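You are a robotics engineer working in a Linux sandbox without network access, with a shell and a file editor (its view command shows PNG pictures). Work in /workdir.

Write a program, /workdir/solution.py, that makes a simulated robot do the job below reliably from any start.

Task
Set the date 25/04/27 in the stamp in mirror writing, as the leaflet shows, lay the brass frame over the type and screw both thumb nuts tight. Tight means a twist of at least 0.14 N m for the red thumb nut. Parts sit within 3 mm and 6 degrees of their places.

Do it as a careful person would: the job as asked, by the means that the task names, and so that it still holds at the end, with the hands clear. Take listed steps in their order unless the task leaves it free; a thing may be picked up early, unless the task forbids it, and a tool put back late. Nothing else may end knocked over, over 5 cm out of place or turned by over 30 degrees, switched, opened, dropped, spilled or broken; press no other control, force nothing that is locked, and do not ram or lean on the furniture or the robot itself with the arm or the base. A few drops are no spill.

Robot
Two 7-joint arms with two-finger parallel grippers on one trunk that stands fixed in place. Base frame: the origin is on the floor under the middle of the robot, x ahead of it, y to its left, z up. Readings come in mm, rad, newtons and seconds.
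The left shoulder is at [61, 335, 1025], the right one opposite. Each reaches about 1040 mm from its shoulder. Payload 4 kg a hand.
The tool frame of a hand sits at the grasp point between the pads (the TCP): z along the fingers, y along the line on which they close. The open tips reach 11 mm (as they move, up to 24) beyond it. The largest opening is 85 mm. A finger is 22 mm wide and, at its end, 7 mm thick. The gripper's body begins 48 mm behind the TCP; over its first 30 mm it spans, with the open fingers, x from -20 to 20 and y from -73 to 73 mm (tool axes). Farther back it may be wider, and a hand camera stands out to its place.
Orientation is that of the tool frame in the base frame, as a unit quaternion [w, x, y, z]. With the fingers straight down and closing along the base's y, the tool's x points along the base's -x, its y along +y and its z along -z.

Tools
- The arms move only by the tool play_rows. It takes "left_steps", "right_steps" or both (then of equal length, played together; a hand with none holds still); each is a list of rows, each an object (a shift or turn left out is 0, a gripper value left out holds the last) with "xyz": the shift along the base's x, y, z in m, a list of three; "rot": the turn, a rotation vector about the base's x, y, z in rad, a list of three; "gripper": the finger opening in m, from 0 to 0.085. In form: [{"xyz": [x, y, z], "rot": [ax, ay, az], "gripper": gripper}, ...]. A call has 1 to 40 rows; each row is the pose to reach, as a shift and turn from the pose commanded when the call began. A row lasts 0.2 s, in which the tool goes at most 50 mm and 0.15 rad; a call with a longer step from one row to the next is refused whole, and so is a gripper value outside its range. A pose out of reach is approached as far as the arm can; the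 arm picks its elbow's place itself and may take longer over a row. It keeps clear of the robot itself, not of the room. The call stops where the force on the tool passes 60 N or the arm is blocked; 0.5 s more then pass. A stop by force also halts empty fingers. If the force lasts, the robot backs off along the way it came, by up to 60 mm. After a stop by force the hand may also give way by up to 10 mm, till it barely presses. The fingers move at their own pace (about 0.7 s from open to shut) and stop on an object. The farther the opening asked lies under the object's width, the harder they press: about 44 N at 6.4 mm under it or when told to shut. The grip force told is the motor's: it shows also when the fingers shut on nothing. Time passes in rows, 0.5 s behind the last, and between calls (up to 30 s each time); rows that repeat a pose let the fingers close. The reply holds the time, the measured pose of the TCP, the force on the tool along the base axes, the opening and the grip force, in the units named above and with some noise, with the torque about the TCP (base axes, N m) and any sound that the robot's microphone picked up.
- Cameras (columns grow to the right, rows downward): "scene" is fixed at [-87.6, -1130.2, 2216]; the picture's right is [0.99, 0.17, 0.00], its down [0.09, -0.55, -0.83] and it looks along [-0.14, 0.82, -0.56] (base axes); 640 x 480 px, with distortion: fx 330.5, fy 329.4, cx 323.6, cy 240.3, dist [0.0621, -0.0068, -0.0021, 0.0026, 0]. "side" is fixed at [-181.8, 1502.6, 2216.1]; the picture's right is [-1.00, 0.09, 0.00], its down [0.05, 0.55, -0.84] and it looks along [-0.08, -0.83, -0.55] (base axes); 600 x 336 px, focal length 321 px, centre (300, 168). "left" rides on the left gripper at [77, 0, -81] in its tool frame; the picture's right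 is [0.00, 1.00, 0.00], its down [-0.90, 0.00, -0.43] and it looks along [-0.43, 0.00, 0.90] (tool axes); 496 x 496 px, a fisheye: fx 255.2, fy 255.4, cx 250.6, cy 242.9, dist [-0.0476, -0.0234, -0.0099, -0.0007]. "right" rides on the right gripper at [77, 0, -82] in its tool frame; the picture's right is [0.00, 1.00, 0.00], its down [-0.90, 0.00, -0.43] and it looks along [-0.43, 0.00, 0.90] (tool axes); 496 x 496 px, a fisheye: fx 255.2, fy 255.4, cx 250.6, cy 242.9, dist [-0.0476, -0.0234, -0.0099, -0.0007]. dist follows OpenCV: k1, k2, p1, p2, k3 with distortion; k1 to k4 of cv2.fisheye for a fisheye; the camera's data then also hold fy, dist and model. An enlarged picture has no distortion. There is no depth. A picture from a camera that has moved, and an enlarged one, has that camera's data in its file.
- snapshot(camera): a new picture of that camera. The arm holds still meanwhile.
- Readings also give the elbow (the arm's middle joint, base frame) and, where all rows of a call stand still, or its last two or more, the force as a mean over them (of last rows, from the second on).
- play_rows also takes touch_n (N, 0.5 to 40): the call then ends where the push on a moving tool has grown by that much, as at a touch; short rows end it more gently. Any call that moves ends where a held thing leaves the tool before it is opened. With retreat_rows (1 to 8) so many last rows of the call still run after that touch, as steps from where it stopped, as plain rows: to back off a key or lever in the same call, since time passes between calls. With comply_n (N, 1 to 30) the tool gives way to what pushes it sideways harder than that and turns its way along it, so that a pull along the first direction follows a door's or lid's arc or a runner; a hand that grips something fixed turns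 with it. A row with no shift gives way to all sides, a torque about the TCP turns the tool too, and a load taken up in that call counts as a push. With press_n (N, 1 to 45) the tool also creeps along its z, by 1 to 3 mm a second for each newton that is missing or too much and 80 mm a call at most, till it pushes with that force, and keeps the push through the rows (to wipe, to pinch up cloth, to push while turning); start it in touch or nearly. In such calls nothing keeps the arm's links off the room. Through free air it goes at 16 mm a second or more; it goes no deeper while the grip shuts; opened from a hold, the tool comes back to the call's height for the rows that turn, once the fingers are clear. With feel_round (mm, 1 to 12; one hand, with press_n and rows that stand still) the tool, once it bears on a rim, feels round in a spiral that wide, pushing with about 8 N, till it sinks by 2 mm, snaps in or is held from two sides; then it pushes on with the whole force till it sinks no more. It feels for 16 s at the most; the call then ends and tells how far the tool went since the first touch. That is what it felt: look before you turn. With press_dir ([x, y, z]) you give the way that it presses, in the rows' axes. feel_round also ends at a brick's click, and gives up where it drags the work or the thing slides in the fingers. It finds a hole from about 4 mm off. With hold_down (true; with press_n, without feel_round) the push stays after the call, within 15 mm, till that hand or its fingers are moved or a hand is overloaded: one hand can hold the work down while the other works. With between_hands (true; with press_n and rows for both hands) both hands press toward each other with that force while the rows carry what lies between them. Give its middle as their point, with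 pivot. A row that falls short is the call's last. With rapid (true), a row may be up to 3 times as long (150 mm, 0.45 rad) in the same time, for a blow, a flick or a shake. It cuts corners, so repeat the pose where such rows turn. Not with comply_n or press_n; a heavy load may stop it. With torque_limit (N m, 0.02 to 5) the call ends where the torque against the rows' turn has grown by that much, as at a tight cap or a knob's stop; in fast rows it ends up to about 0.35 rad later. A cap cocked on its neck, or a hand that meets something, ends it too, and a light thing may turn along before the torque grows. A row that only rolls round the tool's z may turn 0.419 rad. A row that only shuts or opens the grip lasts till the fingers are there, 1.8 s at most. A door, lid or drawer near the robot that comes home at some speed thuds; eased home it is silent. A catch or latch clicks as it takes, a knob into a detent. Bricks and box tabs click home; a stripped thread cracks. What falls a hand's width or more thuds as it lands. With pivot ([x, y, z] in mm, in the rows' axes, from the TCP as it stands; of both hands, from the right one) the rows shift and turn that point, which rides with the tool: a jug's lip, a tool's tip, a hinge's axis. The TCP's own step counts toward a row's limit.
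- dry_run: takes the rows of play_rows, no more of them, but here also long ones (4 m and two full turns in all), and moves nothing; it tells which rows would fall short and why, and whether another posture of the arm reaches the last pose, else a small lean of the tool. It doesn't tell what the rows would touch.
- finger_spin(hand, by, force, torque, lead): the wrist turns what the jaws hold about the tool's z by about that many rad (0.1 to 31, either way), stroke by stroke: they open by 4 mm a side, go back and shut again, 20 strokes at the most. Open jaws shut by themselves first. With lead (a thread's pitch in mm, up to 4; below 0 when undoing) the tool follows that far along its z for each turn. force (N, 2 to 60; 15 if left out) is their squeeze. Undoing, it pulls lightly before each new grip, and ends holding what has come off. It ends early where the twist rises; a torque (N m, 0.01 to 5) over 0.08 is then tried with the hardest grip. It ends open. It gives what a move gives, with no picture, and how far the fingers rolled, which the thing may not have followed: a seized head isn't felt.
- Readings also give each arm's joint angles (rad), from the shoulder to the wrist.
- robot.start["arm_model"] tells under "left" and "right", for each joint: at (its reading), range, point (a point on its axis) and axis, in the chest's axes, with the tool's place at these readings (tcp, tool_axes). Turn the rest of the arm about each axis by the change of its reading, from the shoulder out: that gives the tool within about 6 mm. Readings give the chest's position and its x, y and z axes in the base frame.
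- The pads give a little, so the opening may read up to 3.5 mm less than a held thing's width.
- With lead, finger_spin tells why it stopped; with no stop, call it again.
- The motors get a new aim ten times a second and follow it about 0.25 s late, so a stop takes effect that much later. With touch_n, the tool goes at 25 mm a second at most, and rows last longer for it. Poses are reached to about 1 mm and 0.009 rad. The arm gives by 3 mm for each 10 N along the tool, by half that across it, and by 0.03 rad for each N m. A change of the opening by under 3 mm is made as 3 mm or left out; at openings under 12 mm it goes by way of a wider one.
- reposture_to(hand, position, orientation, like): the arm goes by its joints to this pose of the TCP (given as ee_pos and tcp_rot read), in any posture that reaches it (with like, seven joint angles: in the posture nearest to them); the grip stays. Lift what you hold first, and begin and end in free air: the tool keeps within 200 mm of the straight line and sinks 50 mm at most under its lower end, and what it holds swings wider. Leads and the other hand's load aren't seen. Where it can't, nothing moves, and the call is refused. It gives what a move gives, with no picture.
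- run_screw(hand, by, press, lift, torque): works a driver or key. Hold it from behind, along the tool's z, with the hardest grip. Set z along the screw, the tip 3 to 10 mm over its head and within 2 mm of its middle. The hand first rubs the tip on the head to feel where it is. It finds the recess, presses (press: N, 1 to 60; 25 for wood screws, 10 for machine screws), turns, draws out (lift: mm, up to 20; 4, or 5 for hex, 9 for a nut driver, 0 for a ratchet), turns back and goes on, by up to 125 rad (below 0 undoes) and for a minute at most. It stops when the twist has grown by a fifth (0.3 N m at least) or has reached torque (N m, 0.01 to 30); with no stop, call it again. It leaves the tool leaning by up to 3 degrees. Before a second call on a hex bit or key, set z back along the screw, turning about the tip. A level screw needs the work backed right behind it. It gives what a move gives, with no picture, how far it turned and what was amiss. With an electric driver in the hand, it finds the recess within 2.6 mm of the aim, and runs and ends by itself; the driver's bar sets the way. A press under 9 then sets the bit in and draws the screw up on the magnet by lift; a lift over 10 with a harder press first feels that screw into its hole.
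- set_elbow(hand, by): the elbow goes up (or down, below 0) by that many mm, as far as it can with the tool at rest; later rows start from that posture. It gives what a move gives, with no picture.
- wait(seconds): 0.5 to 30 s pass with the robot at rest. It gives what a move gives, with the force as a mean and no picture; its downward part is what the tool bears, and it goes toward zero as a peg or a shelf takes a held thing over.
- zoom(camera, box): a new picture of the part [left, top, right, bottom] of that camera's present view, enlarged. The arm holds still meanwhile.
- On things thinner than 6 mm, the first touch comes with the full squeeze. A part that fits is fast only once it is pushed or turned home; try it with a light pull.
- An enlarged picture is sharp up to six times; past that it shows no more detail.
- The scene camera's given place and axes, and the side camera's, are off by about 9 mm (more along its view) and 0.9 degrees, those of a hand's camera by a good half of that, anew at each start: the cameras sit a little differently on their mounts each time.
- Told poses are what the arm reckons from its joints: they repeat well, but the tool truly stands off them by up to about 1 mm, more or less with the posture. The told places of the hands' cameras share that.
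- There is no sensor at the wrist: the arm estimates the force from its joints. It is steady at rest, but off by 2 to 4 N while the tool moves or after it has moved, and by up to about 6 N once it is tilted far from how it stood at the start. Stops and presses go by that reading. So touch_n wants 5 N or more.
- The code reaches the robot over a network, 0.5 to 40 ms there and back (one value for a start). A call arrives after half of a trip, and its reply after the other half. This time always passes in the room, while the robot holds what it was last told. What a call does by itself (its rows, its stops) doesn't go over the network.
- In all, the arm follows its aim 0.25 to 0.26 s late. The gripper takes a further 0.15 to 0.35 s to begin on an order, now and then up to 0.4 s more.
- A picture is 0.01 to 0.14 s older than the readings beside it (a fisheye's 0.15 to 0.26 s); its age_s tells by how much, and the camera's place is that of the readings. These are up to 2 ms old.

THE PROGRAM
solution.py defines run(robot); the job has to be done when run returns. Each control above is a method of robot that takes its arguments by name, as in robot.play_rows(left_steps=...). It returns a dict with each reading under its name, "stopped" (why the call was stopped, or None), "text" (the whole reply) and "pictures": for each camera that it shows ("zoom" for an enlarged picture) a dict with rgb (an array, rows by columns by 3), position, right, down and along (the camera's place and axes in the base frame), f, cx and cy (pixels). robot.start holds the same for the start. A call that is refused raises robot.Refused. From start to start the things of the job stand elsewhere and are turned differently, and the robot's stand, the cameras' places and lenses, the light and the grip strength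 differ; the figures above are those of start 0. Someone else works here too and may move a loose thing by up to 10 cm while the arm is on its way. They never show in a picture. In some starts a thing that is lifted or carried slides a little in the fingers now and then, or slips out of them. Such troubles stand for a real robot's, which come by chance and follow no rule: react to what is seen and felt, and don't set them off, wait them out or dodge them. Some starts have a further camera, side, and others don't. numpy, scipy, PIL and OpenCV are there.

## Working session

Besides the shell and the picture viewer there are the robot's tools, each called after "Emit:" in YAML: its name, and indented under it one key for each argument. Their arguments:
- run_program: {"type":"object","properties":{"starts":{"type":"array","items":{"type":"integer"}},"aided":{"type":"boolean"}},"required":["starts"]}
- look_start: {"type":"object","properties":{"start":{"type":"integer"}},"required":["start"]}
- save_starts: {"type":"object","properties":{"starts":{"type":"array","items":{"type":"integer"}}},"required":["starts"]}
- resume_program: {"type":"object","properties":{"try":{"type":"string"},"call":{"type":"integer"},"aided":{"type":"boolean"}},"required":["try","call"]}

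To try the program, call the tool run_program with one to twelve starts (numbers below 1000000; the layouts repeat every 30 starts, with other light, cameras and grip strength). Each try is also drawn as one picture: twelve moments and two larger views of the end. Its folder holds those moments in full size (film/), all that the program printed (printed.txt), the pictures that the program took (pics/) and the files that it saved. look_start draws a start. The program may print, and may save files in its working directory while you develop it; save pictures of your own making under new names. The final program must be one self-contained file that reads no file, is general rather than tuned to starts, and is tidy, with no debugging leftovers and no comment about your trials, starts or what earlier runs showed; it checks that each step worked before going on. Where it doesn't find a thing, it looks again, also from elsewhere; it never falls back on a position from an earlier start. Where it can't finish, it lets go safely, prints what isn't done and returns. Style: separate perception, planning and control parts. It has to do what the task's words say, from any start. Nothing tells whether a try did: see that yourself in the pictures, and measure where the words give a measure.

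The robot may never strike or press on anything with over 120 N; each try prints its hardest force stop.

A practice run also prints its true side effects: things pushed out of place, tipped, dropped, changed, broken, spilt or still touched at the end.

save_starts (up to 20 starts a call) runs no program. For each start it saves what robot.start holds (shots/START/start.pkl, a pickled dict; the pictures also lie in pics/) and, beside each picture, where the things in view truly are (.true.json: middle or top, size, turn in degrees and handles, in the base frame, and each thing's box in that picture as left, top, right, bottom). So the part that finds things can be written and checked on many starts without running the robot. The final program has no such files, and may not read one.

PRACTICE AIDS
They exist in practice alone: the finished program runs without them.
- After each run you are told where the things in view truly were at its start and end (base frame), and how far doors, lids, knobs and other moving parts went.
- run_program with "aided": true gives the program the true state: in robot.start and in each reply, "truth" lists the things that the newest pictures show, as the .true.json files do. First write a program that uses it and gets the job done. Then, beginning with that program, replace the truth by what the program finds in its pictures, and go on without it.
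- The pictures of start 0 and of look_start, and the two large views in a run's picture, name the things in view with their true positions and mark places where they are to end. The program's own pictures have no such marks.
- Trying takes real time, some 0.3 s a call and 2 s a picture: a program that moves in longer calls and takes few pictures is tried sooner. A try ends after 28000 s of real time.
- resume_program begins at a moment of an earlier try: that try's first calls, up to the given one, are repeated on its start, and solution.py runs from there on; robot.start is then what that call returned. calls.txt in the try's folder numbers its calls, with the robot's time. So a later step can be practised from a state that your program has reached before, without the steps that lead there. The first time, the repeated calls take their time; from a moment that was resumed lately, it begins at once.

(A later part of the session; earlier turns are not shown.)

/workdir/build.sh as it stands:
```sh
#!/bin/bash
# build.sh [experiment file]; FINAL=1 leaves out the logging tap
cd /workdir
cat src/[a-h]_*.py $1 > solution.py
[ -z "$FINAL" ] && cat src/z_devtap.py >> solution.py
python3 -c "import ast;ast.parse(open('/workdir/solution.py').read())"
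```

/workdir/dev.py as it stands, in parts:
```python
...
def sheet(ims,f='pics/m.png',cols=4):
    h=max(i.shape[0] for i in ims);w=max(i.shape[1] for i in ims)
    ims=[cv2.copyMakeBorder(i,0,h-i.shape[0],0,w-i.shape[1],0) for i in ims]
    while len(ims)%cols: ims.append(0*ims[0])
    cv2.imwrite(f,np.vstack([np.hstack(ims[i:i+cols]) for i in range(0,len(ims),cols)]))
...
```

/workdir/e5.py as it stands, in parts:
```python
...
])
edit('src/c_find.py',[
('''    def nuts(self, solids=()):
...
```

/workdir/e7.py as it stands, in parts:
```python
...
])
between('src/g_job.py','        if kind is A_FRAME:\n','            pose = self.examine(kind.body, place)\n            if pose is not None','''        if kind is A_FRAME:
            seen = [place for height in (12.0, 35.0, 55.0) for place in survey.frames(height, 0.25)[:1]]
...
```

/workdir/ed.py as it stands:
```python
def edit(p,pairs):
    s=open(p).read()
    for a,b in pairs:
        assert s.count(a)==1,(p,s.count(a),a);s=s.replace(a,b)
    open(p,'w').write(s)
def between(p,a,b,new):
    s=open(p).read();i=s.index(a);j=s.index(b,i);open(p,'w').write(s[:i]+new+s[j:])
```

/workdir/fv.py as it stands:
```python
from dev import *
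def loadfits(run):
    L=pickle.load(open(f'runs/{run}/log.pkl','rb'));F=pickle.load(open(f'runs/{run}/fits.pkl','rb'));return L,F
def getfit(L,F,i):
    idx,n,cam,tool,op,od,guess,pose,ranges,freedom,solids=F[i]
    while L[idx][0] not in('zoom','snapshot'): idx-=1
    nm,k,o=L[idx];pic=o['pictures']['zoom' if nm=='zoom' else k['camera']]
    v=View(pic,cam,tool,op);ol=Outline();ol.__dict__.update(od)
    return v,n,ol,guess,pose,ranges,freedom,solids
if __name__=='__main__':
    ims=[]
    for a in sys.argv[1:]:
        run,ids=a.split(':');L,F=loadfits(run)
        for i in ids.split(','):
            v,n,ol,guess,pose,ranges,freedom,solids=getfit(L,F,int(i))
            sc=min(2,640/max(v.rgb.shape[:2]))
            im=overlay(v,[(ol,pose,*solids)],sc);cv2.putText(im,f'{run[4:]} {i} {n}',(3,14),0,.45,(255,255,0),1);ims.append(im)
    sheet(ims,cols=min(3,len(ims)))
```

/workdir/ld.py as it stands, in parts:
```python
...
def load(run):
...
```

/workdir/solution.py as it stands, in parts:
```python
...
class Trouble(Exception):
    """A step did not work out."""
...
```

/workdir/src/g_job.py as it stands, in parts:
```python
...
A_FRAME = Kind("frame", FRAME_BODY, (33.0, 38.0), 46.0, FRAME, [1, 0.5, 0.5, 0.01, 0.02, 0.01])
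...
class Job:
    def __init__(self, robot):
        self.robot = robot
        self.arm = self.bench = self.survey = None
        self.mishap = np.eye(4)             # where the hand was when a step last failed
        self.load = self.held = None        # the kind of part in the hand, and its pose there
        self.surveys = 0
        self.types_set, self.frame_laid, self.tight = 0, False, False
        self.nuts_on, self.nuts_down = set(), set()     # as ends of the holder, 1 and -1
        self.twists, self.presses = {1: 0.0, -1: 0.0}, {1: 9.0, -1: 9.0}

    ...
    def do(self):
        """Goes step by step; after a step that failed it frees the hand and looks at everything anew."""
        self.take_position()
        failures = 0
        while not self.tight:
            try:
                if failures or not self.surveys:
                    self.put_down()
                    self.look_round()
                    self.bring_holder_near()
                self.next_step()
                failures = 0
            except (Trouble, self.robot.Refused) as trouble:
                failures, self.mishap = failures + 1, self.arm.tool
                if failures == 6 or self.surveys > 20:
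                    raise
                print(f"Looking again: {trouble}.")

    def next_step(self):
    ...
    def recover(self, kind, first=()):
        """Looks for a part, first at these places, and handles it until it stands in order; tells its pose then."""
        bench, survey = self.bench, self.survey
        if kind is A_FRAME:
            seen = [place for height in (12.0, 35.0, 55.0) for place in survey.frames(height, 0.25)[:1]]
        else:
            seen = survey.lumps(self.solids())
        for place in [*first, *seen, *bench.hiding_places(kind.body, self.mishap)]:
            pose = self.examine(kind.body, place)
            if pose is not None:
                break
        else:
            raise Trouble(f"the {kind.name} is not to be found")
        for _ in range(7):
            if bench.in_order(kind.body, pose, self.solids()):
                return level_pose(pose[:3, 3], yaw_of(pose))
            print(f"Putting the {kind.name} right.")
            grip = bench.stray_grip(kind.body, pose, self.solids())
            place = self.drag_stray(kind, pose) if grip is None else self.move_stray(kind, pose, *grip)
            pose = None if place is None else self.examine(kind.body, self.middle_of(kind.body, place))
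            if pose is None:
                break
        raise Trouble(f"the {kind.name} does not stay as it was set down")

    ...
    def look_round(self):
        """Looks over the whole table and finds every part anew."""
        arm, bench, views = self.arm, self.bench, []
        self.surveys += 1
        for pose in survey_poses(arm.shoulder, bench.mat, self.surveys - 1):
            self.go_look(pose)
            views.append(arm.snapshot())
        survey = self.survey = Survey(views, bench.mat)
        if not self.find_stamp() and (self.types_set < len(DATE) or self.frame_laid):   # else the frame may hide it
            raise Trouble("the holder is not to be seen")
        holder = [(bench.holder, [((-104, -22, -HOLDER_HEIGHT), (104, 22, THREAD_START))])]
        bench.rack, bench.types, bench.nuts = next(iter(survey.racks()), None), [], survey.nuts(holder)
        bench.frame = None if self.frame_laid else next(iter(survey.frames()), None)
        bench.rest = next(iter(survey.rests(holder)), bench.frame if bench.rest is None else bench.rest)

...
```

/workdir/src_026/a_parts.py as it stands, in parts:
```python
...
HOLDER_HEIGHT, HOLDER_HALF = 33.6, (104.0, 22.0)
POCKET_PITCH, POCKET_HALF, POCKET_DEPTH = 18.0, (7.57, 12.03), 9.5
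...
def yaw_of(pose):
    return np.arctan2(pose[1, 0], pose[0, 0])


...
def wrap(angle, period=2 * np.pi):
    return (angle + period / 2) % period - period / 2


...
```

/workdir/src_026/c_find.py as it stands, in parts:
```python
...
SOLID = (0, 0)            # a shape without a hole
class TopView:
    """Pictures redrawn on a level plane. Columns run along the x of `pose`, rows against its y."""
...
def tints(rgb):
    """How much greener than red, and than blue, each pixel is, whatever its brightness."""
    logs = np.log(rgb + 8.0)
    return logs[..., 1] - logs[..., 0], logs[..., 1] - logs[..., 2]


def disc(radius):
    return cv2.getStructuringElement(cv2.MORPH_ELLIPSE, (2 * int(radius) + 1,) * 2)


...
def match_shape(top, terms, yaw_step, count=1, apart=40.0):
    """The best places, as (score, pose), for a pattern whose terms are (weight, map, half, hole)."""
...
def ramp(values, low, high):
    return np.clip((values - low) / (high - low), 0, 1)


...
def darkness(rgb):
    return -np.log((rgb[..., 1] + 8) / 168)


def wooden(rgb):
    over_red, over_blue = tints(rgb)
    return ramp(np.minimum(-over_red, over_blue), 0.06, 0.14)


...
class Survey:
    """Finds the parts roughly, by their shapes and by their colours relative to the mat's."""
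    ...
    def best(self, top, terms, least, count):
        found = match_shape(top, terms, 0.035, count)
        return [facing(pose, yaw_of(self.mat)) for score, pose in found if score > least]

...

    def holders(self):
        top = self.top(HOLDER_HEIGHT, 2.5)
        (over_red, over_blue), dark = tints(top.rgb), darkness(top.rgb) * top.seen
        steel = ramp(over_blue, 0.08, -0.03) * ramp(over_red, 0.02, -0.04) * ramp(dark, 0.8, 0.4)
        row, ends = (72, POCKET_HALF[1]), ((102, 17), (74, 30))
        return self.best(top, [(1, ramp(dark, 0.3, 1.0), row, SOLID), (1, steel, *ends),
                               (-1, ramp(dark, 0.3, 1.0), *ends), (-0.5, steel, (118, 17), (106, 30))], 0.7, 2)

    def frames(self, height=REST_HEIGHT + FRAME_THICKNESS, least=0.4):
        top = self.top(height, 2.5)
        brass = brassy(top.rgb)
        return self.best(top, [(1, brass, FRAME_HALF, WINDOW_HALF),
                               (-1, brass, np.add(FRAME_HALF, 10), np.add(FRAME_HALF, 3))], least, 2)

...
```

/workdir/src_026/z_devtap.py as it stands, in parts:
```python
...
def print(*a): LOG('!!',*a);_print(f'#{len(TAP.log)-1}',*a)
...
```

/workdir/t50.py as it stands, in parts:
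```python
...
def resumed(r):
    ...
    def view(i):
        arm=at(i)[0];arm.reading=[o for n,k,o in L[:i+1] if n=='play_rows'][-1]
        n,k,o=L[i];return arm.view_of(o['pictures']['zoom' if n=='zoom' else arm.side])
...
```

Emit:
run_program:
  starts: [7,17,23]
  aided: true

```text
start 7: the program ran to its end; ended at 770 s after 409 calls; force stops 0; side effects: none; picture: runs/031_start7/film.png
truly, at the start (base frame, mm): date stamp holder middle [737.0, 178.0, 745.0], turned 85.0 degrees; zero type middle [662.0, 372.0, 744.0], turned -92.0 degrees; two type middle [660.0, 296.0, 744.0], turned -92.0 degrees; two type middle [658.0, 258.0, 744.0], turned -92.0 degrees; four type middle [656.0, 183.0, 744.0], turned -92.0 degrees; five type middle [606.0, 374.0, 744.0], turned -92.0 degrees; seven type middle [605.0, 336.0, 744.0], turned -92.0 degrees; slash type middle [602.0, 260.0, 744.0], turned -92.0 degrees; slash type middle [601.0, 222.0, 744.0], turned -92.0 degrees; brass clamp frame middle [656.0, -60.0, 732.0], turned -89.0 degrees; red thumb nut middle [572.0, 15.0, 726.0], turned -88.0 degrees; red thumb nut middle [600.0, 65.0, 726.0], turned 149.0 degrees; frame rest middle [656.0, -60.0, 725.0], turned -89.0 degrees; eight type middle [604.0, 298.0, 744.0], turned -92.0 degrees; one type middle [661.0, 334.0, 744.0], turned -92.0 degrees; type rack middle [631.0, 278.0, 726.0], turned -92.0 degrees
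truly, at the end (base frame, mm): date stamp holder middle [738.0, 178.0, 745.0], turned 85.0 degrees; zero type middle [738.0, 169.0, 760.0], turned -95.0 degrees; two type middle [742.0, 222.0, 760.0], turned -96.0 degrees; two type middle [733.0, 115.0, 760.0], turned -95.0 degrees; four type middle [739.0, 187.0, 760.0], turned -95.0 degrees; five type middle [734.0, 133.0, 760.0], turned -95.0 degrees; seven type middle [744.0, 240.0, 760.0], turned -95.0 degrees; slash type middle [741.0, 204.0, 760.0], turned -95.0 degrees; slash type middle [736.0, 151.0, 760.0], turned -95.0 degrees; brass clamp frame middle [739.0, 178.0, 758.0], turned -95.0 degrees; red thumb nut middle [746.0, 266.0, 773.0], turned 117.0 degrees; red thumb nut middle [730.0, 89.0, 767.0], turned -99.0 degrees; three type middle [655.0, 221.0, 744.0], turned -91.0 degrees; frame rest middle [656.0, -60.0, 725.0], turned -89.0 degrees; eight type middle [601.0, 298.0, 744.0], turned -91.0 degrees; type rack middle [628.0, 278.0, 726.0], turned -91.0 degrees
truly, parts that move: drinking water tap turns from 0 (shut) to 25 (open) degrees: 0 at the start, 0 to 0 on the way, 0 at the end
#43 STALE holder at 2
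#53 Looking again: the holder is no longer where it was.
#111 STALE rack
#143 Putting the type '/' right.
#147 Looking again: the arm did not get to its goal.
#197 STALE frame
#211 STALE holder at 8
#215 Looking again: the holder is no longer where it was.
#242 STALE nuts
#262 Looking again: the nut did not lie as it should.
#376 STALE holder at 10
#386 Looking again: the holder is no longer where it was.
#408 REACHED

start 17: the program ran to its end; ended at 981 s after 506 calls; force stops 0; side effects: none; picture: runs/031_start17/film.png
truly, at the start (base frame, mm): date stamp holder middle [591.0, 395.0, 745.0], turned -15.0 degrees; zero type middle [248.0, 635.0, 744.0], turned -51.0 degrees; two type middle [296.0, 576.0, 744.0], turned -51.0 degrees; two type middle [320.0, 547.0, 744.0], turned -51.0 degrees; four type middle [369.0, 488.0, 744.0], turned -51.0 degrees; five type middle [205.0, 599.0, 744.0], turned -51.0 degrees; seven type middle [229.0, 570.0, 744.0], turned -51.0 degrees; slash type middle [277.0, 511.0, 744.0], turned -51.0 degrees; slash type middle [301.0, 482.0, 744.0], turned -51.0 degrees; brass clamp frame middle [469.0, 356.0, 732.0], turned -45.0 degrees; red thumb nut middle [456.0, 465.0, 726.0], turned 152.0 degrees; red thumb nut middle [465.0, 531.0, 726.0], turned 143.0 degrees; three type middle [344.0, 518.0, 744.0], turned -51.0 degrees; date stamp leaflet middle [556.0, 755.0, 853.0], turned -45.0 degrees; one type middle [272.0, 606.0, 744.0], turned -51.0 degrees; eight type middle [253.0, 541.0, 744.0], turned -51.0 degrees
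truly, at the end (base frame, mm): date stamp holder middle [594.0, 396.0, 745.0], turned -14.0 degrees; zero type middle [603.0, 393.0, 760.0], turned -15.0 degrees; two type middle [551.0, 407.0, 760.0], turned -14.0 degrees; two type middle [655.0, 380.0, 760.0], turned -15.0 degrees; four type middle [585.0, 398.0, 760.0], turned -15.0 degrees; five type middle [638.0, 384.0, 760.0], turned -15.0 degrees; seven type middle [533.0, 411.0, 760.0], turned -14.0 degrees; slash type middle [620.0, 389.0, 760.0], turned -15.0 degrees; slash type middle [568.0, 403.0, 760.0], turned -14.0 degrees; brass clamp frame middle [594.0, 396.0, 758.0], turned -14.0 degrees; red thumb nut middle [680.0, 374.0, 767.0], turned -28.0 degrees; red thumb nut middle [508.0, 418.0, 773.0], turned -83.0 degrees; frame rest middle [469.0, 356.0, 725.0], turned -45.0 degrees; three type middle [344.0, 518.0, 744.0], turned -51.0 degrees; type rack middle [287.0, 544.0, 726.0], turned -51.0 degrees; eight type middle [253.0, 541.0, 744.0], turned -51.0 degrees
#43 STALE holder at 2
#53 Looking again: the holder is no longer where it was.
#73 Putting the type '/' right.
#123 STALE rack
#149 Putting the type '/' right.
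#163 Putting the type '/' right.
#165 Looking again: the arm was stopped: stopped in row 8 (left hand): the force on the tool changed by as much as was asked; the commanded pose now lies on the row's line, as far along as the tool got.
#184 Putting the type '/' right.
#198 Looking again: the type '/' did not stand as it should.
#255 STALE frame
#269 STALE holder at 8
#273 Looking again: the holder is no longer where it was.
#296 Looking again: the stamp does not look as it should.
#314 Looking again: the stamp does not look as it should.
#340 STALE nuts
#354 Looking again: the nut did not lie as it should.
#471 STALE holder at 10
#481 Looking again: the holder is no longer where it was.
#505 REACHED

start 23: the program ran to its end; ended at 1052 s after 520 calls; force stops 0; side effects: none; picture: runs/031_start23/film.png
truly, at the start (base frame, mm): date stamp holder middle [708.0, -401.0, 745.0], turned -153.0 degrees; zero type middle [716.0, -249.0, 744.0], turned -139.0 degrees; two type middle [659.0, -299.0, 744.0], turned -139.0 degrees; two type middle [630.0, -324.0, 744.0], turned -139.0 degrees; four type middle [573.0, -374.0, 744.0], turned -139.0 degrees; five type middle [680.0, -207.0, 744.0], turned -139.0 degrees; seven type middle [651.0, -232.0, 744.0], turned -139.0 degrees; slash type middle [594.0, -281.0, 744.0], turned -139.0 degrees; slash type middle [565.0, -306.0, 744.0], turned -139.0 degrees; brass clamp frame middle [398.0, -495.0, 732.0], turned -129.0 degrees; red thumb nut middle [563.0, -589.0, 726.0], turned 152.0 degrees; red thumb nut middle [476.0, -371.0, 726.0], turned -12.0 degrees; drinking water tap middle [484.0, 103.0, 807.0], turned to 0.0 degrees (shut 0.0, open 25.0); frame rest middle [398.0, -495.0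, 725.0], turned -129.0 degrees; three type middle [602.0, -349.0, 744.0], turned -139.0 degrees; mailer leaflet middle [510.0, -857.0, 853.0], turned 45.0 degrees
truly, at the end (base frame, mm): date stamp holder middle [689.0, -399.0, 745.0], turned -154.0 degrees; zero type middle [681.0, -404.0, 760.0], turned -154.0 degrees; two type middle [633.0, -427.0, 760.0], turned -155.0 degrees; two type middle [730.0, -379.0, 760.0], turned -154.0 degrees; four type middle [698.0, -396.0, 760.0], turned -154.0 degrees; five type middle [649.0, -419.0, 760.0], turned -154.0 degrees; seven type middle [746.0, -372.0, 760.0], turned -154.0 degrees; slash type middle [714.0, -387.0, 760.0], turned -154.0 degrees; slash type middle [665.0, -411.0, 760.0], turned 26.0 degrees; brass clamp frame middle [690.0, -399.0, 758.0], turned -154.0 degrees; red thumb nut middle [769.0, -360.0, 773.0], turned 5.0 degrees; red thumb nut middle [609.0, -439.0, 767.0], turned -149.0 degrees; three type middle [602.0, -348.0, 744.0], turned -138.0 degrees; frame rest middle [398.0, -495.0, 725.0], turned -130.0 degrees; type rack middle [626.0, -290.0, 726.0], turned -138.0 degrees; eight type middle [622.0, -256.0, 744.0], turned -138.0 degrees
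truly, parts that move: drinking water tap turns from 0 (shut) to 25 (open) degrees: 0 at the start, 0 to 0 on the way, 0 at the end
#53 STALE holder at 2
#63 Looking again: the holder is no longer where it was.
#123 STALE rack
#149 Putting the type '/' right.
#169 Putting the type '/' right.
#189 Putting the type '/' right.
#203 Putting the type '/' right.
#215 Looking again: the type '/' did not stand as it should.
#232 Putting the type '7' right.
#245 Putting the type '7' right.
#297 STALE frame
#311 STALE holder at 8
#315 Looking again: the holder is no longer where it was.
#344 STALE nuts
#370 Looking again: the nut did not lie as it should.
#487 STALE holder at 10
#497 Looking again: the holder is no longer where it was.
#519 REACHED
```

```bash
cd /workdir && grep -B12 "does not look as it should" runs/031_start17/log.txt | cut -c1-170 | head -34; echo ----; grep -B3 "did not get to its goal" runs/031_start7/log.txt | cut -c1-400; echo ----; grep -n -A22 "STALE holder at 2" runs/031_start17/log.txt | grep -v "snapshot\|zoom" | cut -c1-120 | head -5; grep -A8 -m1 "> set_aside" runs/031_start17/log.txt | cut -c1-200
```

```text
    fit75 STAMP [584.4  358.68 753.84  -0.     0.   -15.27] d [-9.26  7.26 -0.03 -0.    0.    3.55] q=0.17 n=362
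    fit76 STAMP [584.34 358.19 753.81  -0.     0.   -14.85] d [ 0.08 -0.48 -0.03 -0.   -0.    0.43] q=0.20 n=362
< find_stamp False
> bring_holder_near []
> next_step []
> lay_frame []
> inspect []
> look_at_holder []
  #295 t=552.2 play_rows {'left_steps': 3} p=[590.9, 348.8, 839.2] F=[-0.5, 0.0, -0.6] T=[0.08, -0.09, 0.1] w=85.1 g=0.0 j=[0.06, 0.73, 0.16, 1.5, -0.13, 0.92, -2.67] 
  #296 zoom {'camera': 'left', 'box': [187, 73, 297, 360]}
    fit77 STAMP [584.38 358.6  753.89  -0.     0.   -15.21] d [-9.25  7.18  0.02 -0.   -0.    3.61] q=0.17 n=362
    fit78 STAMP [584.28 358.19 753.9   -0.     0.   -14.78] d [ 0.01 -0.41  0.01 -0.   -0.    0.43] q=0.21 n=362
!! Looking again: the stamp does not look as it should.
--
    fit87 STAMP [586.22 358.2  753.86  -0.     0.   -15.28] d [-7.38  7.4  -0.01 -0.   -0.    3.54] q=0.18 n=362
    fit88 STAMP [585.05 358.02 753.82  -0.     0.   -14.84] d [-1.08 -0.48 -0.04 -0.   -0.    0.45] q=0.22 n=362
< find_stamp False
> bring_holder_near []
> next_step []
> lay_frame []
> inspect []
> look_at_holder []
  #313 t=576.1 play_rows {'left_steps': 3} p=[591.3, 348.9, 839.2] F=[-1.2, -1.1, -0.8] T=[0.26, -0.31, 0.09] w=85.1 g=0.1 j=[0.03, 0.73, 0.11, 1.49, -0.1, 0.92, -2.7] 
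  #314 zoom {'camera': 'left', 'box': [187, 73, 297, 360]}
    fit89 STAMP [584.82 358.59 753.84  -0.     0.   -15.19] d [-8.83  7.32 -0.03 -0.   -0.    3.63] q=0.17 n=362
    fit90 STAMP [584.33 358.29 753.86  -0.     0.   -14.79] d [-0.39 -0.41  0.02 -0.   -0.    0.4 ] q=0.20 n=362
!! Looking again: the stamp does not look as it should.
----
  #145 t=249.4 play_rows {'left_steps': 7, 'touch_n': 14.0} p=[661.6, 295.0, 752.1] F=[-2.8, 0.1, 4.5] T=[-0.09, 0.13, -0.13] w=33.7 g=0.3 j=[0.32, 1.05, 0.51, 1.2, -0.46, 1.03, -1.33] 
  #146 t=250.9 play_rows {'left_steps': 2, 'touch_n': 14.0} p=[662.9, 295.3, 752.1] F=[-1.4, -0.2, 8.1] T=[-0.15, 0.02, 0.05] w=30.4 g=4.4 j=[0.31, 1.05, 0.51, 1.2, -0.47, 1.02, -1.32] 
  #147 t=251.9 play_rows {'left_steps': 2, 'touch_n': 14.0} p=[662.9, 295.2, 752.1] F=[-0.6, 0.2, 11.4] T=[-0.24, -0.23, 0.25] w=30.4 g=4.7 j=[0.31, 1.05, 0.51, 1.2, -0.47, 1.02, -1.32] 
!! Looking again: the arm did not get to its goal.
----
94:!! STALE holder at 2
95-> hover [37.0]
96-  #44 t=71.1 play_rows {'left_steps': 15} p=[563.5, 389.3, 820.7] F=[-0.5, -1.2, -0.2] T=[0.25, -0.19, 0.17] w=16.6 g
98-    fit13 TYPE [565.98 388.22 811.81  -0.07   0.02 -24.41] d [ 0.06  0.05 -0.09  0.02 -0.17 -0.01] q=0.98 n=48
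99-    fit14 STAMP [542.86 397.52 753.59  -0.     0.   -24.11] d [ 2.19 -1.    0.03  0.   -0.   -0.02] q=0.14 n=81
> set_aside []
> set_down []
  #54 t=88.4 play_rows {'left_steps': 9} p=[513.7, 520.6, 789.6] F=[1.3, -0.2, -0.4] T=[0.14, 0.15, 0.19] w=16.6 g=29.9 j=[-0.21, 0.75, 0.3, 1.68, -0.3, 0.76, -2.24] 
> lower [2.0]
  #55 t=92.5 play_rows {'left_steps': 18, 'touch_n': 7.0} p=[514.3, 520.8, 759.6] F=[0.3, -1.3, 3.0] T=[-0.05, 0.2, 0.25] w=16.6 g=29.8 j=[-0.22, 0.81, 0.28, 1.69, -0.32, 0.69, -2.22] 
< lower 0.033826424128847066
  #56 t=93.6 play_rows {'left_steps': 1} p=[514.3, 520.8, 757.7] F=[0.3, -0.5, 0.4] T=[0.08, 0.09, 0.15] w=25.9 g=0.0 j=[-0.22, 0.81, 0.28, 1.69, -0.32, 0.69, -2.22] 
> look_round []
  #57 t=96.8 play_rows {'left_steps': 13} p=[219.9, 558.1, 930.0] F=[0.0, -1.5, -0.7] T=[0.33, 0.04, 0.09] w=85.1 g=0.1 j=[-0.62, 0.09, 0.38, 2.2, -0.04, 0.86, -1.35] 
```

```bash
cd /workdir && ./build.sh && cat > t52.py <<'EOF'
from t50 import *
out=[]
for r in sorted(glob.glob('runs/03[01]_*')+glob.glob('runs/02[1-3]_*')):
    r=r[5:]
    try: L,at,view=resumed(r)
    except Exception as e: continue
    S=pickle.load(open(f'runs/{r}/states.pkl','rb'));seen={}
    for s in S:
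        if s[1]!='look_round' or s[5]['frame_laid'] or s[5]['load'] or s[4]['holder'] is None: continue
        n=s[5]['types_set'];seen[n]=seen.get(n,0)+1
        if seen[n]>(3 if n==8 else 1) or n==0: continue
        sn=[k for k in range(s[0],min(len(L),s[0]+12)) if L[k][0]=='snapshot'][:3]
        if len(sn)<3: continue
        T=[x for k in range(sn[-1]+1) for t in [L[k][2].get('truth')] if t for x in (t['things'] if isinstance(t,dict) else t) if 'holder' in x['name']][-1]
        sv=Survey([view(k) for k in sn],s[4]['mat']);top=sv.top(HOLDER_HEIGHT,2.5)
        out.append((r,n,dict(top.__dict__),T['centre'],T['yaw']))
pickle.dump(out,open('holders.pkl','wb'));print(len(out))
EOF
python3 t52.py; cat > t53.py <<'EOF'
from dev import *
D=pickle.load(open('holders.pkl','rb'));ims=[]
def pats(top):
    (over_red, over_blue), dark = tints(top.rgb), darkness(top.rgb) * top.seen
    steel = ramp(over_blue, 0.08, -0.03) * ramp(over_red, 0.02, -0.04) * ramp(dark, 0.8, 0.4)
    row, ends = (72, POCKET_HALF[1]), ((102, 17), (74, 30));d=ramp(dark,0.3,1.0)
    yield 'old',[(1,d,row,SOLID),(1,steel,*ends),(-1,d,*ends),(-0.5,steel,(118,17),(106,30))]
    m=np.maximum(ramp(dark,0.2,0.6),wooden(top.rgb))
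    yield 'new',[(1,m,row,SOLID),(1,steel,*ends),(-1,m,*ends),(-0.5,steel,(118,17),(106,30))]
for r,n,t,c,yaw in D:
    top=TopView.__new__(TopView);top.__dict__.update(t);o=f'{r} n={n}'
    for name,terms in pats(top):
        F=match_shape(top,terms,0.035,3)
        o+=f' | {name} '+' '.join(f'{s:.2f}'+('*' if np.linalg.norm(p[:2,3]-c[:2])<9 and abs(wrap(yaw_of(p)-np.radians(yaw),np.pi))<0.07 else '~' if np.linalg.norm(p[:2,3]-c[:2])<25 else '') for s,p in F)
    if n>=3: print(o)
    if n==8 and len(ims)<6 and not any(r==q for q,_ in ims): ims.append((r,cv2.resize(top.rgb[...,::-1].clip(0,255).astype(np.uint8),None,fx=2,fy=2)))
sheet([i for _,i in ims],cols=2)
EOF
python3 t53.py
```

```text
40
022_start0 n=8 | old 1.01* 0.94 0.87 | new 1.19* 1.16 1.14
022_start0 n=8 | old 1.20* 0.87 0.86 | new 1.48* 1.18 1.14
022_start0 n=8 | old 1.09* 0.94 0.89 | new 1.36* 1.22 1.14
022_start10 n=8 | old 0.84 0.84 0.82 | new 1.09 0.99 0.97
022_start12 n=8 | old 1.03* 0.96 0.93 | new 1.24* 1.15 0.96
022_start4 n=8 | old 0.91 0.90 0.89 | new 1.22 1.20 1.19
023_start0 n=8 | old 0.94 0.86 0.86 | new 1.15 1.04 0.95
023_start11 n=8 | old 1.01* 0.90 0.86 | new 1.21* 1.08 1.06
023_start11 n=8 | old 1.27* 0.81 0.80 | new 1.50* 1.08 1.05
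023_start11 n=8 | old 1.16* 0.95 0.93 | new 1.43* 1.10 0.95
023_start13 n=8 | old 1.00 0.95 0.94 | new 1.26 1.16* 1.08
023_start13 n=8 | old 0.91 0.91 0.89 | new 1.35* 1.06 1.04
023_start13 n=8 | old 1.03 0.95 0.92 | new 1.22 1.06 0.97
023_start16 n=7 | old 1.06* 0.78 0.76 | new 1.33* 1.03 0.99
023_start16 n=8 | old 1.14* 0.77 0.75 | new 1.62* 1.10 1.09
023_start16 n=8 | old 1.09* 0.77 0.71 | new 1.50* 1.11 1.09
023_start16 n=8 | old 1.00* 0.78 0.78 | new 1.32* 1.02 0.97
030_start1 n=3 | old 1.49* 0.86 0.83 | new 1.67* 1.31 1.20
030_start11 n=3 | old 1.43* 0.93 0.92 | new 1.61* 0.98 0.96
030_start20 n=3 | old 1.53* 0.89 0.88 | new 1.78* 1.07 1.06
030_start6 n=3 | old 1.46* 0.90 0.89 | new 1.60* 1.12 1.04
031_start17 n=5 | old 1.14* 0.99 0.96 | new 1.32* 1.07 1.04
031_start17 n=8 | old 0.93 0.91 0.90 | new 1.19 1.15 1.14
031_start17 n=8 | old 0.99 0.98 0.94 | new 1.11* 1.07 1.04
031_start17 n=8 | old 0.99* 0.97 0.95 | new 1.11* 1.05 1.01
031_start23 n=5 | old 1.33* 0.89 0.89 | new 1.58* 1.18 1.03
031_start23 n=8 | old 1.06* 0.91 0.88 | new 1.31* 1.21 1.03
031_start7 n=5 | old 1.33* 0.91 0.91 | new 1.60* 1.10 1.04
031_start7 n=8 | old 1.02* 0.91 0.91 | new 1.25* 1.19 1.06
```

View /workdir/pics/m.png

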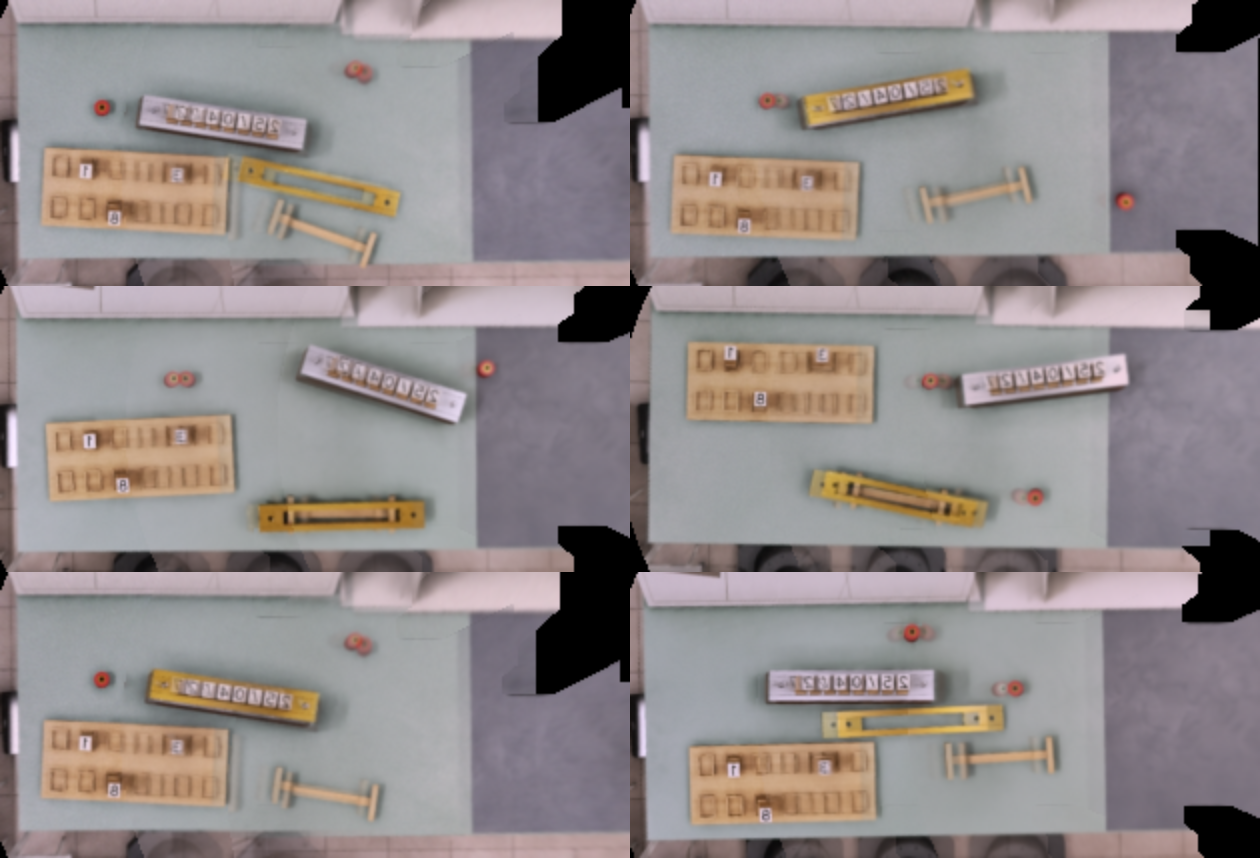

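```bash
cd /workdir && cat >> t52.py <<'EOF'
for r in sorted(glob.glob('runs/026_*')+glob.glob('runs/019_*')):
    r=r[5:];L,at,view=resumed(r);S=pickle.load(open(f'runs/{r}/states.pkl','rb'))
    sn=[k for k in range(len(L)) if L[k][0]=='snapshot'][:3];h=S[1][4]['holder']
    top=Survey([view(k) for k in sn],S[0][4]['mat']).top(HOLDER_HEIGHT,2.5)
    out.append((r,0,dict(top.__dict__),h[:3,3],np.degrees(yaw_of(h))))
pickle.dump(out,open('holders.pkl','wb'));print(len(out))
EOF
python3 t52.py; cat > t53.py <<'EOF'
from dev import *
D=pickle.load(open('holders.pkl','rb'))
def pats(top):
    (over_red, over_blue), dark = tints(top.rgb), darkness(top.rgb) * top.seen
    steel = ramp(over_blue, 0.08, -0.03) * ramp(over_red, 0.02, -0.04) * ramp(dark, 0.8, 0.4)
    row, ends = (72, POCKET_HALF[1]), ((102, 17), (74, 30));d=ramp(dark,0.3,1.0)
    yield 'old',[(1,d,row,SOLID),(1,steel,*ends),(-1,d,*ends),(-0.5,steel,(118,17),(106,30))]
    busy=cv2.morphologyEx(darkness(top.rgb).astype(np.float32),cv2.MORPH_GRADIENT,disc(1))
    for lo,hi in((0.1,0.4),(0.15,0.5)):
        m=np.maximum(d,ramp(busy,lo,hi))*top.seen
        yield f'b{lo}',[(1,m,row,SOLID),(1,steel,*ends),(-1,d,*ends),(-0.5,steel,(118,17),(106,30))]
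        yield f'c{lo}',[(1,m,row,SOLID),(1,steel,*ends),(-1,d,*ends),(-0.5,steel,(118,17),(106,30)),(-0.5,m,(104,44),(110,34))]
R={}
for r,n,t,c,yaw in D:
    top=TopView.__new__(TopView);top.__dict__.update(t)
    for name,terms in pats(top):
        F=match_shape(top,terms,0.035,3)
        ok=[np.linalg.norm(p[:2,3]-c[:2])<9 and abs(wrap(yaw_of(p)-np.radians(yaw),np.pi))<0.07 for s,p in F]
        R.setdefault((name,0 if n==0 else 1 if n<7 else 2),[]).append(round(max([s for (s,_),k in zip(F,ok) if k]+[0])-max(s for (s,_),k in zip(F,ok) if not k),2))
for k in sorted(R): print(k,sorted(R[k])[:12])
EOF
python3 t53.py
```

```text
40
58
('b0.1', 0) [0.65, 0.66, 0.88, 0.92, 0.92, 0.93, 0.93, 0.94, 0.94, 0.94, 0.95, 0.96]
('b0.1', 1) [0.55, 0.66, 0.75, 0.77, 0.77, 0.78, 0.82, 0.84, 0.84, 0.86, 0.87, 0.87]
('b0.1', 2) [-1.09, -1.01, -0.92, 0.03, 0.22, 0.3, 0.33, 0.36, 0.48, 0.51, 0.54, 0.59]
('b0.15', 0) [0.67, 0.7, 0.93, 0.93, 0.93, 0.94, 0.95, 0.97, 0.98, 0.98, 0.98, 0.98]
('b0.15', 1) [0.54, 0.57, 0.68, 0.69, 0.77, 0.8, 0.8, 0.81, 0.83, 0.84, 0.85, 0.87]
('b0.15', 2) [-1.06, -1.0, -0.89, -0.05, 0.12, 0.26, 0.27, 0.3, 0.35, 0.45, 0.46, 0.47]
('c0.1', 0) [0.73, 0.74, 0.87, 0.88, 0.91, 0.91, 0.92, 0.92, 0.92, 0.92, 0.94, 0.94]
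('c0.1', 1) [0.63, 0.64, 0.65, 0.65, 0.67, 0.72, 0.73, 0.77, 0.84, 0.84, 0.88, 0.89]
('c0.1', 2) [-1.09, -0.99, -0.98, -0.91, 0.19, 0.34, 0.35, 0.41, 0.43, 0.52, 0.52, 0.59]
('c0.15', 0) [0.74, 0.78, 0.89, 0.92, 0.94, 0.94, 0.94, 0.95, 0.95, 0.95, 0.96, 0.96]
('c0.15', 1) [0.59, 0.61, 0.62, 0.64, 0.64, 0.66, 0.69, 0.78, 0.81, 0.85, 0.87, 0.88]
('c0.15', 2) [-1.06, -0.97, -0.96, -0.88, 0.11, 0.28, 0.31, 0.34, 0.37, 0.38, 0.46, 0.47]
('old', 0) [0.53, 0.54, 0.7, 0.72, 0.73, 0.74, 0.74, 0.75, 0.75, 0.75, 0.77, 0.78]
('old', 1) [0.16, 0.33, 0.42, 0.43, 0.5, 0.52, 0.56, 0.6, 0.61, 0.63, 0.64, 0.64]
('old', 2) [-1.03, -1.0, -0.99, -0.94, -0.93, -0.91, -0.91, -0.84, 0.02, 0.07, 0.07, 0.11]
```

```bash
cd /workdir && python3 - <<'EOF'
from ed import *
between('src/c_find.py','    def holders(self):','    def frames(','''    def holders(self):
        """Steel ends with a row between them that is dark where it is empty and busy where it has types."""
        top = self.top(HOLDER_HEIGHT, 2.5)
        (over_red, over_blue), shade = tints(top.rgb), darkness(top.rgb)
        steel = ramp(over_blue, 0.08, -0.03) * ramp(over_red, 0.02, -0.04) * ramp(shade, 0.8, 0.4)
        dark = ramp(shade, 0.3, 1.0) * top.seen
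        busy = ramp(cv2.morphologyEx(shade, cv2.MORPH_GRADIENT, disc(1)), 0.1, 0.4) * top.seen
        row, ends = (72, POCKET_HALF[1]), ((102, 17), (74, 30))
        return self.best(top, [(1, np.maximum(dark, busy), row, SOLID), (1, steel, *ends),
                               (-1, dark, *ends), (-0.5, steel, (118, 17), (106, 30))], 0.7, 2)

''')
edit('src/g_job.py',[
('''        self.surveys = 0
''','''        self.surveys, self.survey_fresh = 0, False
'''),
('''                self.next_step()
                failures = 0
''','''                self.next_step()
                failures, self.survey_fresh = 0, False
'''),
('''        bench, survey = self.bench, self.survey
        if kind is A_FRAME:
''','''        bench, survey = self.bench, self.survey
        if not self.survey_fresh:
            raise Trouble(f"the {kind.name} is not where it should be")
        if kind is A_FRAME:
'''),
('''        self.surveys += 1
''','''        self.surveys, self.survey_fresh = self.surveys + 1, True
'''),
])
EOF
./build.sh; python3 - <<'EOF'
from dev import *
D=pickle.load(open('holders.pkl','rb'));miss=[]
for r,n,t,c,yaw in D:
    top=TopView.__new__(TopView);top.__dict__.update(t);s=Survey.__new__(Survey);s.mat=top.pose;s.top=lambda *a:top
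    F=s.holders()
    if not(F and np.linalg.norm(F[0][:2,3]-c[:2])<9): miss.append((r,n))
print(len(D),miss)
EOF
cat exp/stale.py >> solution.py
```

```text
58 [('022_start10', 8), ('023_start0', 8), ('023_start13', 8)]
```

Emit:
run_program:
  starts: [17,28]
  aided: true

```text
start 17: the program ran to its end; ended at 715 s after 386 calls; force stops 0; side effects: none; picture: runs/032_start17/film.png
truly, at the start (base frame, mm): date stamp holder middle [591.0, 395.0, 745.0], turned -15.0 degrees; zero type middle [248.0, 635.0, 744.0], turned -51.0 degrees; two type middle [296.0, 576.0, 744.0], turned -51.0 degrees; two type middle [320.0, 547.0, 744.0], turned -51.0 degrees; four type middle [369.0, 488.0, 744.0], turned -51.0 degrees; five type middle [205.0, 599.0, 744.0], turned -51.0 degrees; seven type middle [229.0, 570.0, 744.0], turned -51.0 degrees; slash type middle [277.0, 511.0, 744.0], turned -51.0 degrees; slash type middle [301.0, 482.0, 744.0], turned -51.0 degrees; brass clamp frame middle [469.0, 356.0, 732.0], turned -45.0 degrees; red thumb nut middle [456.0, 465.0, 726.0], turned 152.0 degrees; red thumb nut middle [465.0, 531.0, 726.0], turned 143.0 degrees; three type middle [344.0, 518.0, 744.0], turned -51.0 degrees; date stamp leaflet middle [556.0, 755.0, 853.0], turned -45.0 degrees; one type middle [272.0, 606.0, 744.0], turned -51.0 degrees; eight type middle [253.0, 541.0, 744.0], turned -51.0 degrees
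truly, at the end (base frame, mm): date stamp holder middle [593.0, 396.0, 745.0], turned -14.0 degrees; zero type middle [602.0, 394.0, 760.0], turned -14.0 degrees; two type middle [654.0, 381.0, 760.0], turned -14.0 degrees; two type middle [549.0, 407.0, 760.0], turned -14.0 degrees; four type middle [584.0, 398.0, 760.0], turned -14.0 degrees; five type middle [637.0, 385.0, 760.0], turned -14.0 degrees; seven type middle [532.0, 412.0, 760.0], turned -14.0 degrees; slash type middle [567.0, 403.0, 760.0], turned -15.0 degrees; slash type middle [619.0, 389.0, 760.0], turned -14.0 degrees; brass clamp frame middle [593.0, 396.0, 758.0], turned -14.0 degrees; red thumb nut middle [679.0, 374.0, 767.0], turned 35.0 degrees; red thumb nut middle [507.0, 418.0, 773.0], turned -112.0 degrees; frame rest middle [469.0, 356.0, 725.0], turned -45.0 degrees; three type middle [344.0, 518.0, 744.0], turned -51.0 degrees; type rack middle [287.0, 544.0, 726.0], turned -51.0 degrees; eight type middle [253.0, 541.0, 744.0], turned -51.0 degrees
#43 STALE holder at 2
#53 Looking again: the holder is no longer where it was.
#111 STALE rack
#113 Looking again: the type '/' is not where it should be.
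#162 STALE frame
#164 Looking again: the frame is not where it should be.
#182 STALE holder at 8
#186 Looking again: the holder is no longer where it was.
#215 STALE nuts
#217 Looking again: the nut is not where it should be.
#231 Looking again: the nut does not sit in the hand as it did.
#352 STALE holder at 10
#362 Looking again: the holder is no longer where it was.
#385 REACHED

start 28: the program ran to its end; ended at 672 s after 373 calls; force stops 0; side effects: none; picture: runs/032_start28/film.png
truly, at the start (base frame, mm): date stamp holder middle [509.0, -540.0, 745.0], turned -153.0 degrees; zero type middle [703.0, -230.0, 744.0], turned -146.0 degrees; two type middle [640.0, -273.0, 744.0], turned -146.0 degrees; two type middle [609.0, -294.0, 744.0], turned -146.0 degrees; four type middle [546.0, -336.0, 744.0], turned -146.0 degrees; five type middle [672.0, -184.0, 744.0], turned -146.0 degrees; seven type middle [641.0, -205.0, 744.0], turned -146.0 degrees; slash type middle [578.0, -248.0, 744.0], turned -146.0 degrees; slash type middle [546.0, -269.0, 744.0], turned -146.0 degrees; brass clamp frame middle [390.0, -423.0, 732.0], turned -118.0 degrees; red thumb nut middle [523.0, -410.0, 726.0], turned 50.0 degrees; red thumb nut middle [622.0, -414.0, 726.0], turned -28.0 degrees; mailer leaflet middle [475.0, -821.0, 853.0], turned 45.0 degrees; frame rest middle [390.0, -423.0, 725.0], turned -118.0 degrees; drinking water tap middle [449.0, 138.0, 807.0], turned to 0.0 degrees (shut 0.0, open 25.0); date stamp leaflet middle [789.0, -526.0, 853.0], turned -136.0 degrees
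truly, at the end (base frame, mm): date stamp holder middle [510.0, -541.0, 745.0], turned -154.0 degrees; zero type middle [501.0, -545.0, 760.0], turned -154.0 degrees; two type middle [550.0, -521.0, 760.0], turned -153.0 degrees; two type middle [453.0, -569.0, 760.0], turned -154.0 degrees; four type middle [517.0, -537.0, 760.0], turned -154.0 degrees; five type middle [469.0, -561.0, 760.0], turned -154.0 degrees; seven type middle [566.0, -513.0, 760.0], turned -154.0 degrees; slash type middle [485.0, -553.0, 760.0], turned 27.0 degrees; slash type middle [534.0, -529.0, 760.0], turned -154.0 degrees; brass clamp frame middle [510.0, -541.0, 758.0], turned -154.0 degrees; red thumb nut middle [430.0, -580.0, 767.0], turned -79.0 degrees; red thumb nut middle [589.0, -501.0, 773.0], turned 95.0 degrees; frame rest middle [390.0, -423.0, 725.0], turned -118.0 degrees; three type middle [577.0, -315.0, 744.0], turned -146.0 degrees; type rack middle [609.0, -260.0, 726.0], turned -146.0 degrees; eight type middle [609.0, -226.0, 744.0], turned -146.0 degrees
truly, parts that move: drinking water tap turns from 0 (shut) to 25 (open) degrees: 0 at the start, 0 to 0 on the way, 0 at the end
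#50 STALE holder at 2
#60 Looking again: the holder is no longer where it was.
#120 STALE rack
#122 Looking again: the type '/' is not where it should be.
#171 STALE frame
#173 Looking again: the frame is not where it should be.
#191 STALE holder at 8
#195 Looking again: the holder is no longer where it was.
#224 STALE nuts
#226 Looking again: the nut is not where it should be.
#340 STALE holder at 10
#350 Looking again: the holder is no longer where it was.
#372 REACHED
```

```bash
cd /workdir && grep -B11 "the nut does not sit in the hand" runs/032_start17/log.txt | cut -c1-210; grep -A8 "the nut does not sit in the hand" runs/032_start17/log.txt | cut -c1-160 | tail -7; n=$(grep -B3 "the nut does not sit in the hand" runs/032_start17/log.txt | grep -o "fit[0-9]*" | tail -1 | tr -d fit); python3 fv.py 032_start17:$n
```

```text
> pick_nut []
  #226 t=349.9 play_rows {'left_steps': 26} p=[456.0, 465.9, 771.8] F=[1.0, -0.2, 0.4] T=[0.03, 0.29, -0.02] w=33.3 g=0.1 j=[-0.85, 0.85, -0.79, 1.93, 0.89, 0.76, -0.48] 
  #227 zoom {'camera': 'left', 'box': [197, 227, 286, 305]}
    fit88 NUT [ 456.14  465.14  731.91    0.      0.   -179.21] d [-0.12  0.55  0.09  0.    0.   -0.  ] q=1.00 n=70
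    fit89 NUT [ 456.17  465.14  731.96    0.      0.   -179.21] d [-0.04  0.    0.05  0.    0.   -0.  ] q=1.00 n=70
  #228 t=352.0 play_rows {'left_steps': 7, 'touch_n': 14.0} p=[456.2, 464.9, 745.8] F=[0.5, -0.4, 0.5] T=[-0.06, 0.09, 0.09] w=33.3 g=0.1 j=[-0.82, 0.9, -0.75, 1.94, 0.96, 0.71, -0.54] 
  #229 t=353.3 play_rows {'left_steps': 1} p=[456.2, 465.0, 745.9] F=[0.3, -0.3, 0.7] T=[-0.05, 0.06, 0.09] w=19.2 g=29.6 j=[-0.82, 0.9, -0.75, 1.94, 0.96, 0.71, -0.54] 
> hover [28]
  #230 t=356.7 play_rows {'left_steps': 14} p=[677.9, 372.8, 820.4] F=[0.0, -0.6, 0.7] T=[0.11, -0.14, 0.14] w=19.2 g=30.3 j=[-0.41, 1.1, -0.88, 1.08, 0.81, 1.27, -0.13] 
  #231 zoom {'camera': 'left', 'box': [182, 189, 298, 322]}
    fit90 NUT [677.87 372.77 800.99  -0.22   0.04 165.69] d [ 0.    0.11 -5.46  0.   -0.    0.  ] q=0.16 n=63 SLID
!! Looking again: the nut does not sit in the hand as it did.
> set_aside []
> set_down []
  #232 t=359.1 play_rows {'left_steps': 9} p=[674.7, 310.7, 775.9] F=[-1.5, -0.4, -0.2] T=[0.0, -0.21, 0.14] w=19.2 g=29.5 j=[-0.31, 1.15, -0.84, 1.14, 0.83, 1.
> lower [2.0]
  #233 t=363.2 play_rows {'left_steps': 18, 'touch_n': 7.0} p=[674.6, 310.7, 744.4] F=[0.8, -1.8, 1.0] T=[0.1, 0.24, 0.25] w=19.2 g=30.6 j=[-0.31, 1.2, -0.84, 1
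< lower -1.6942001334133465
  #234 t=364.4 play_rows {'left_steps': 1} p=[674.6, 310.8, 744.5] F=[1.0, -1.6, 1.1] T=[0.08, 0.27, 0.26] w=28.5 g=0.0 j=[-0.31, 1.2, -0.83, 1.15, 0.87, 1.14, 
```

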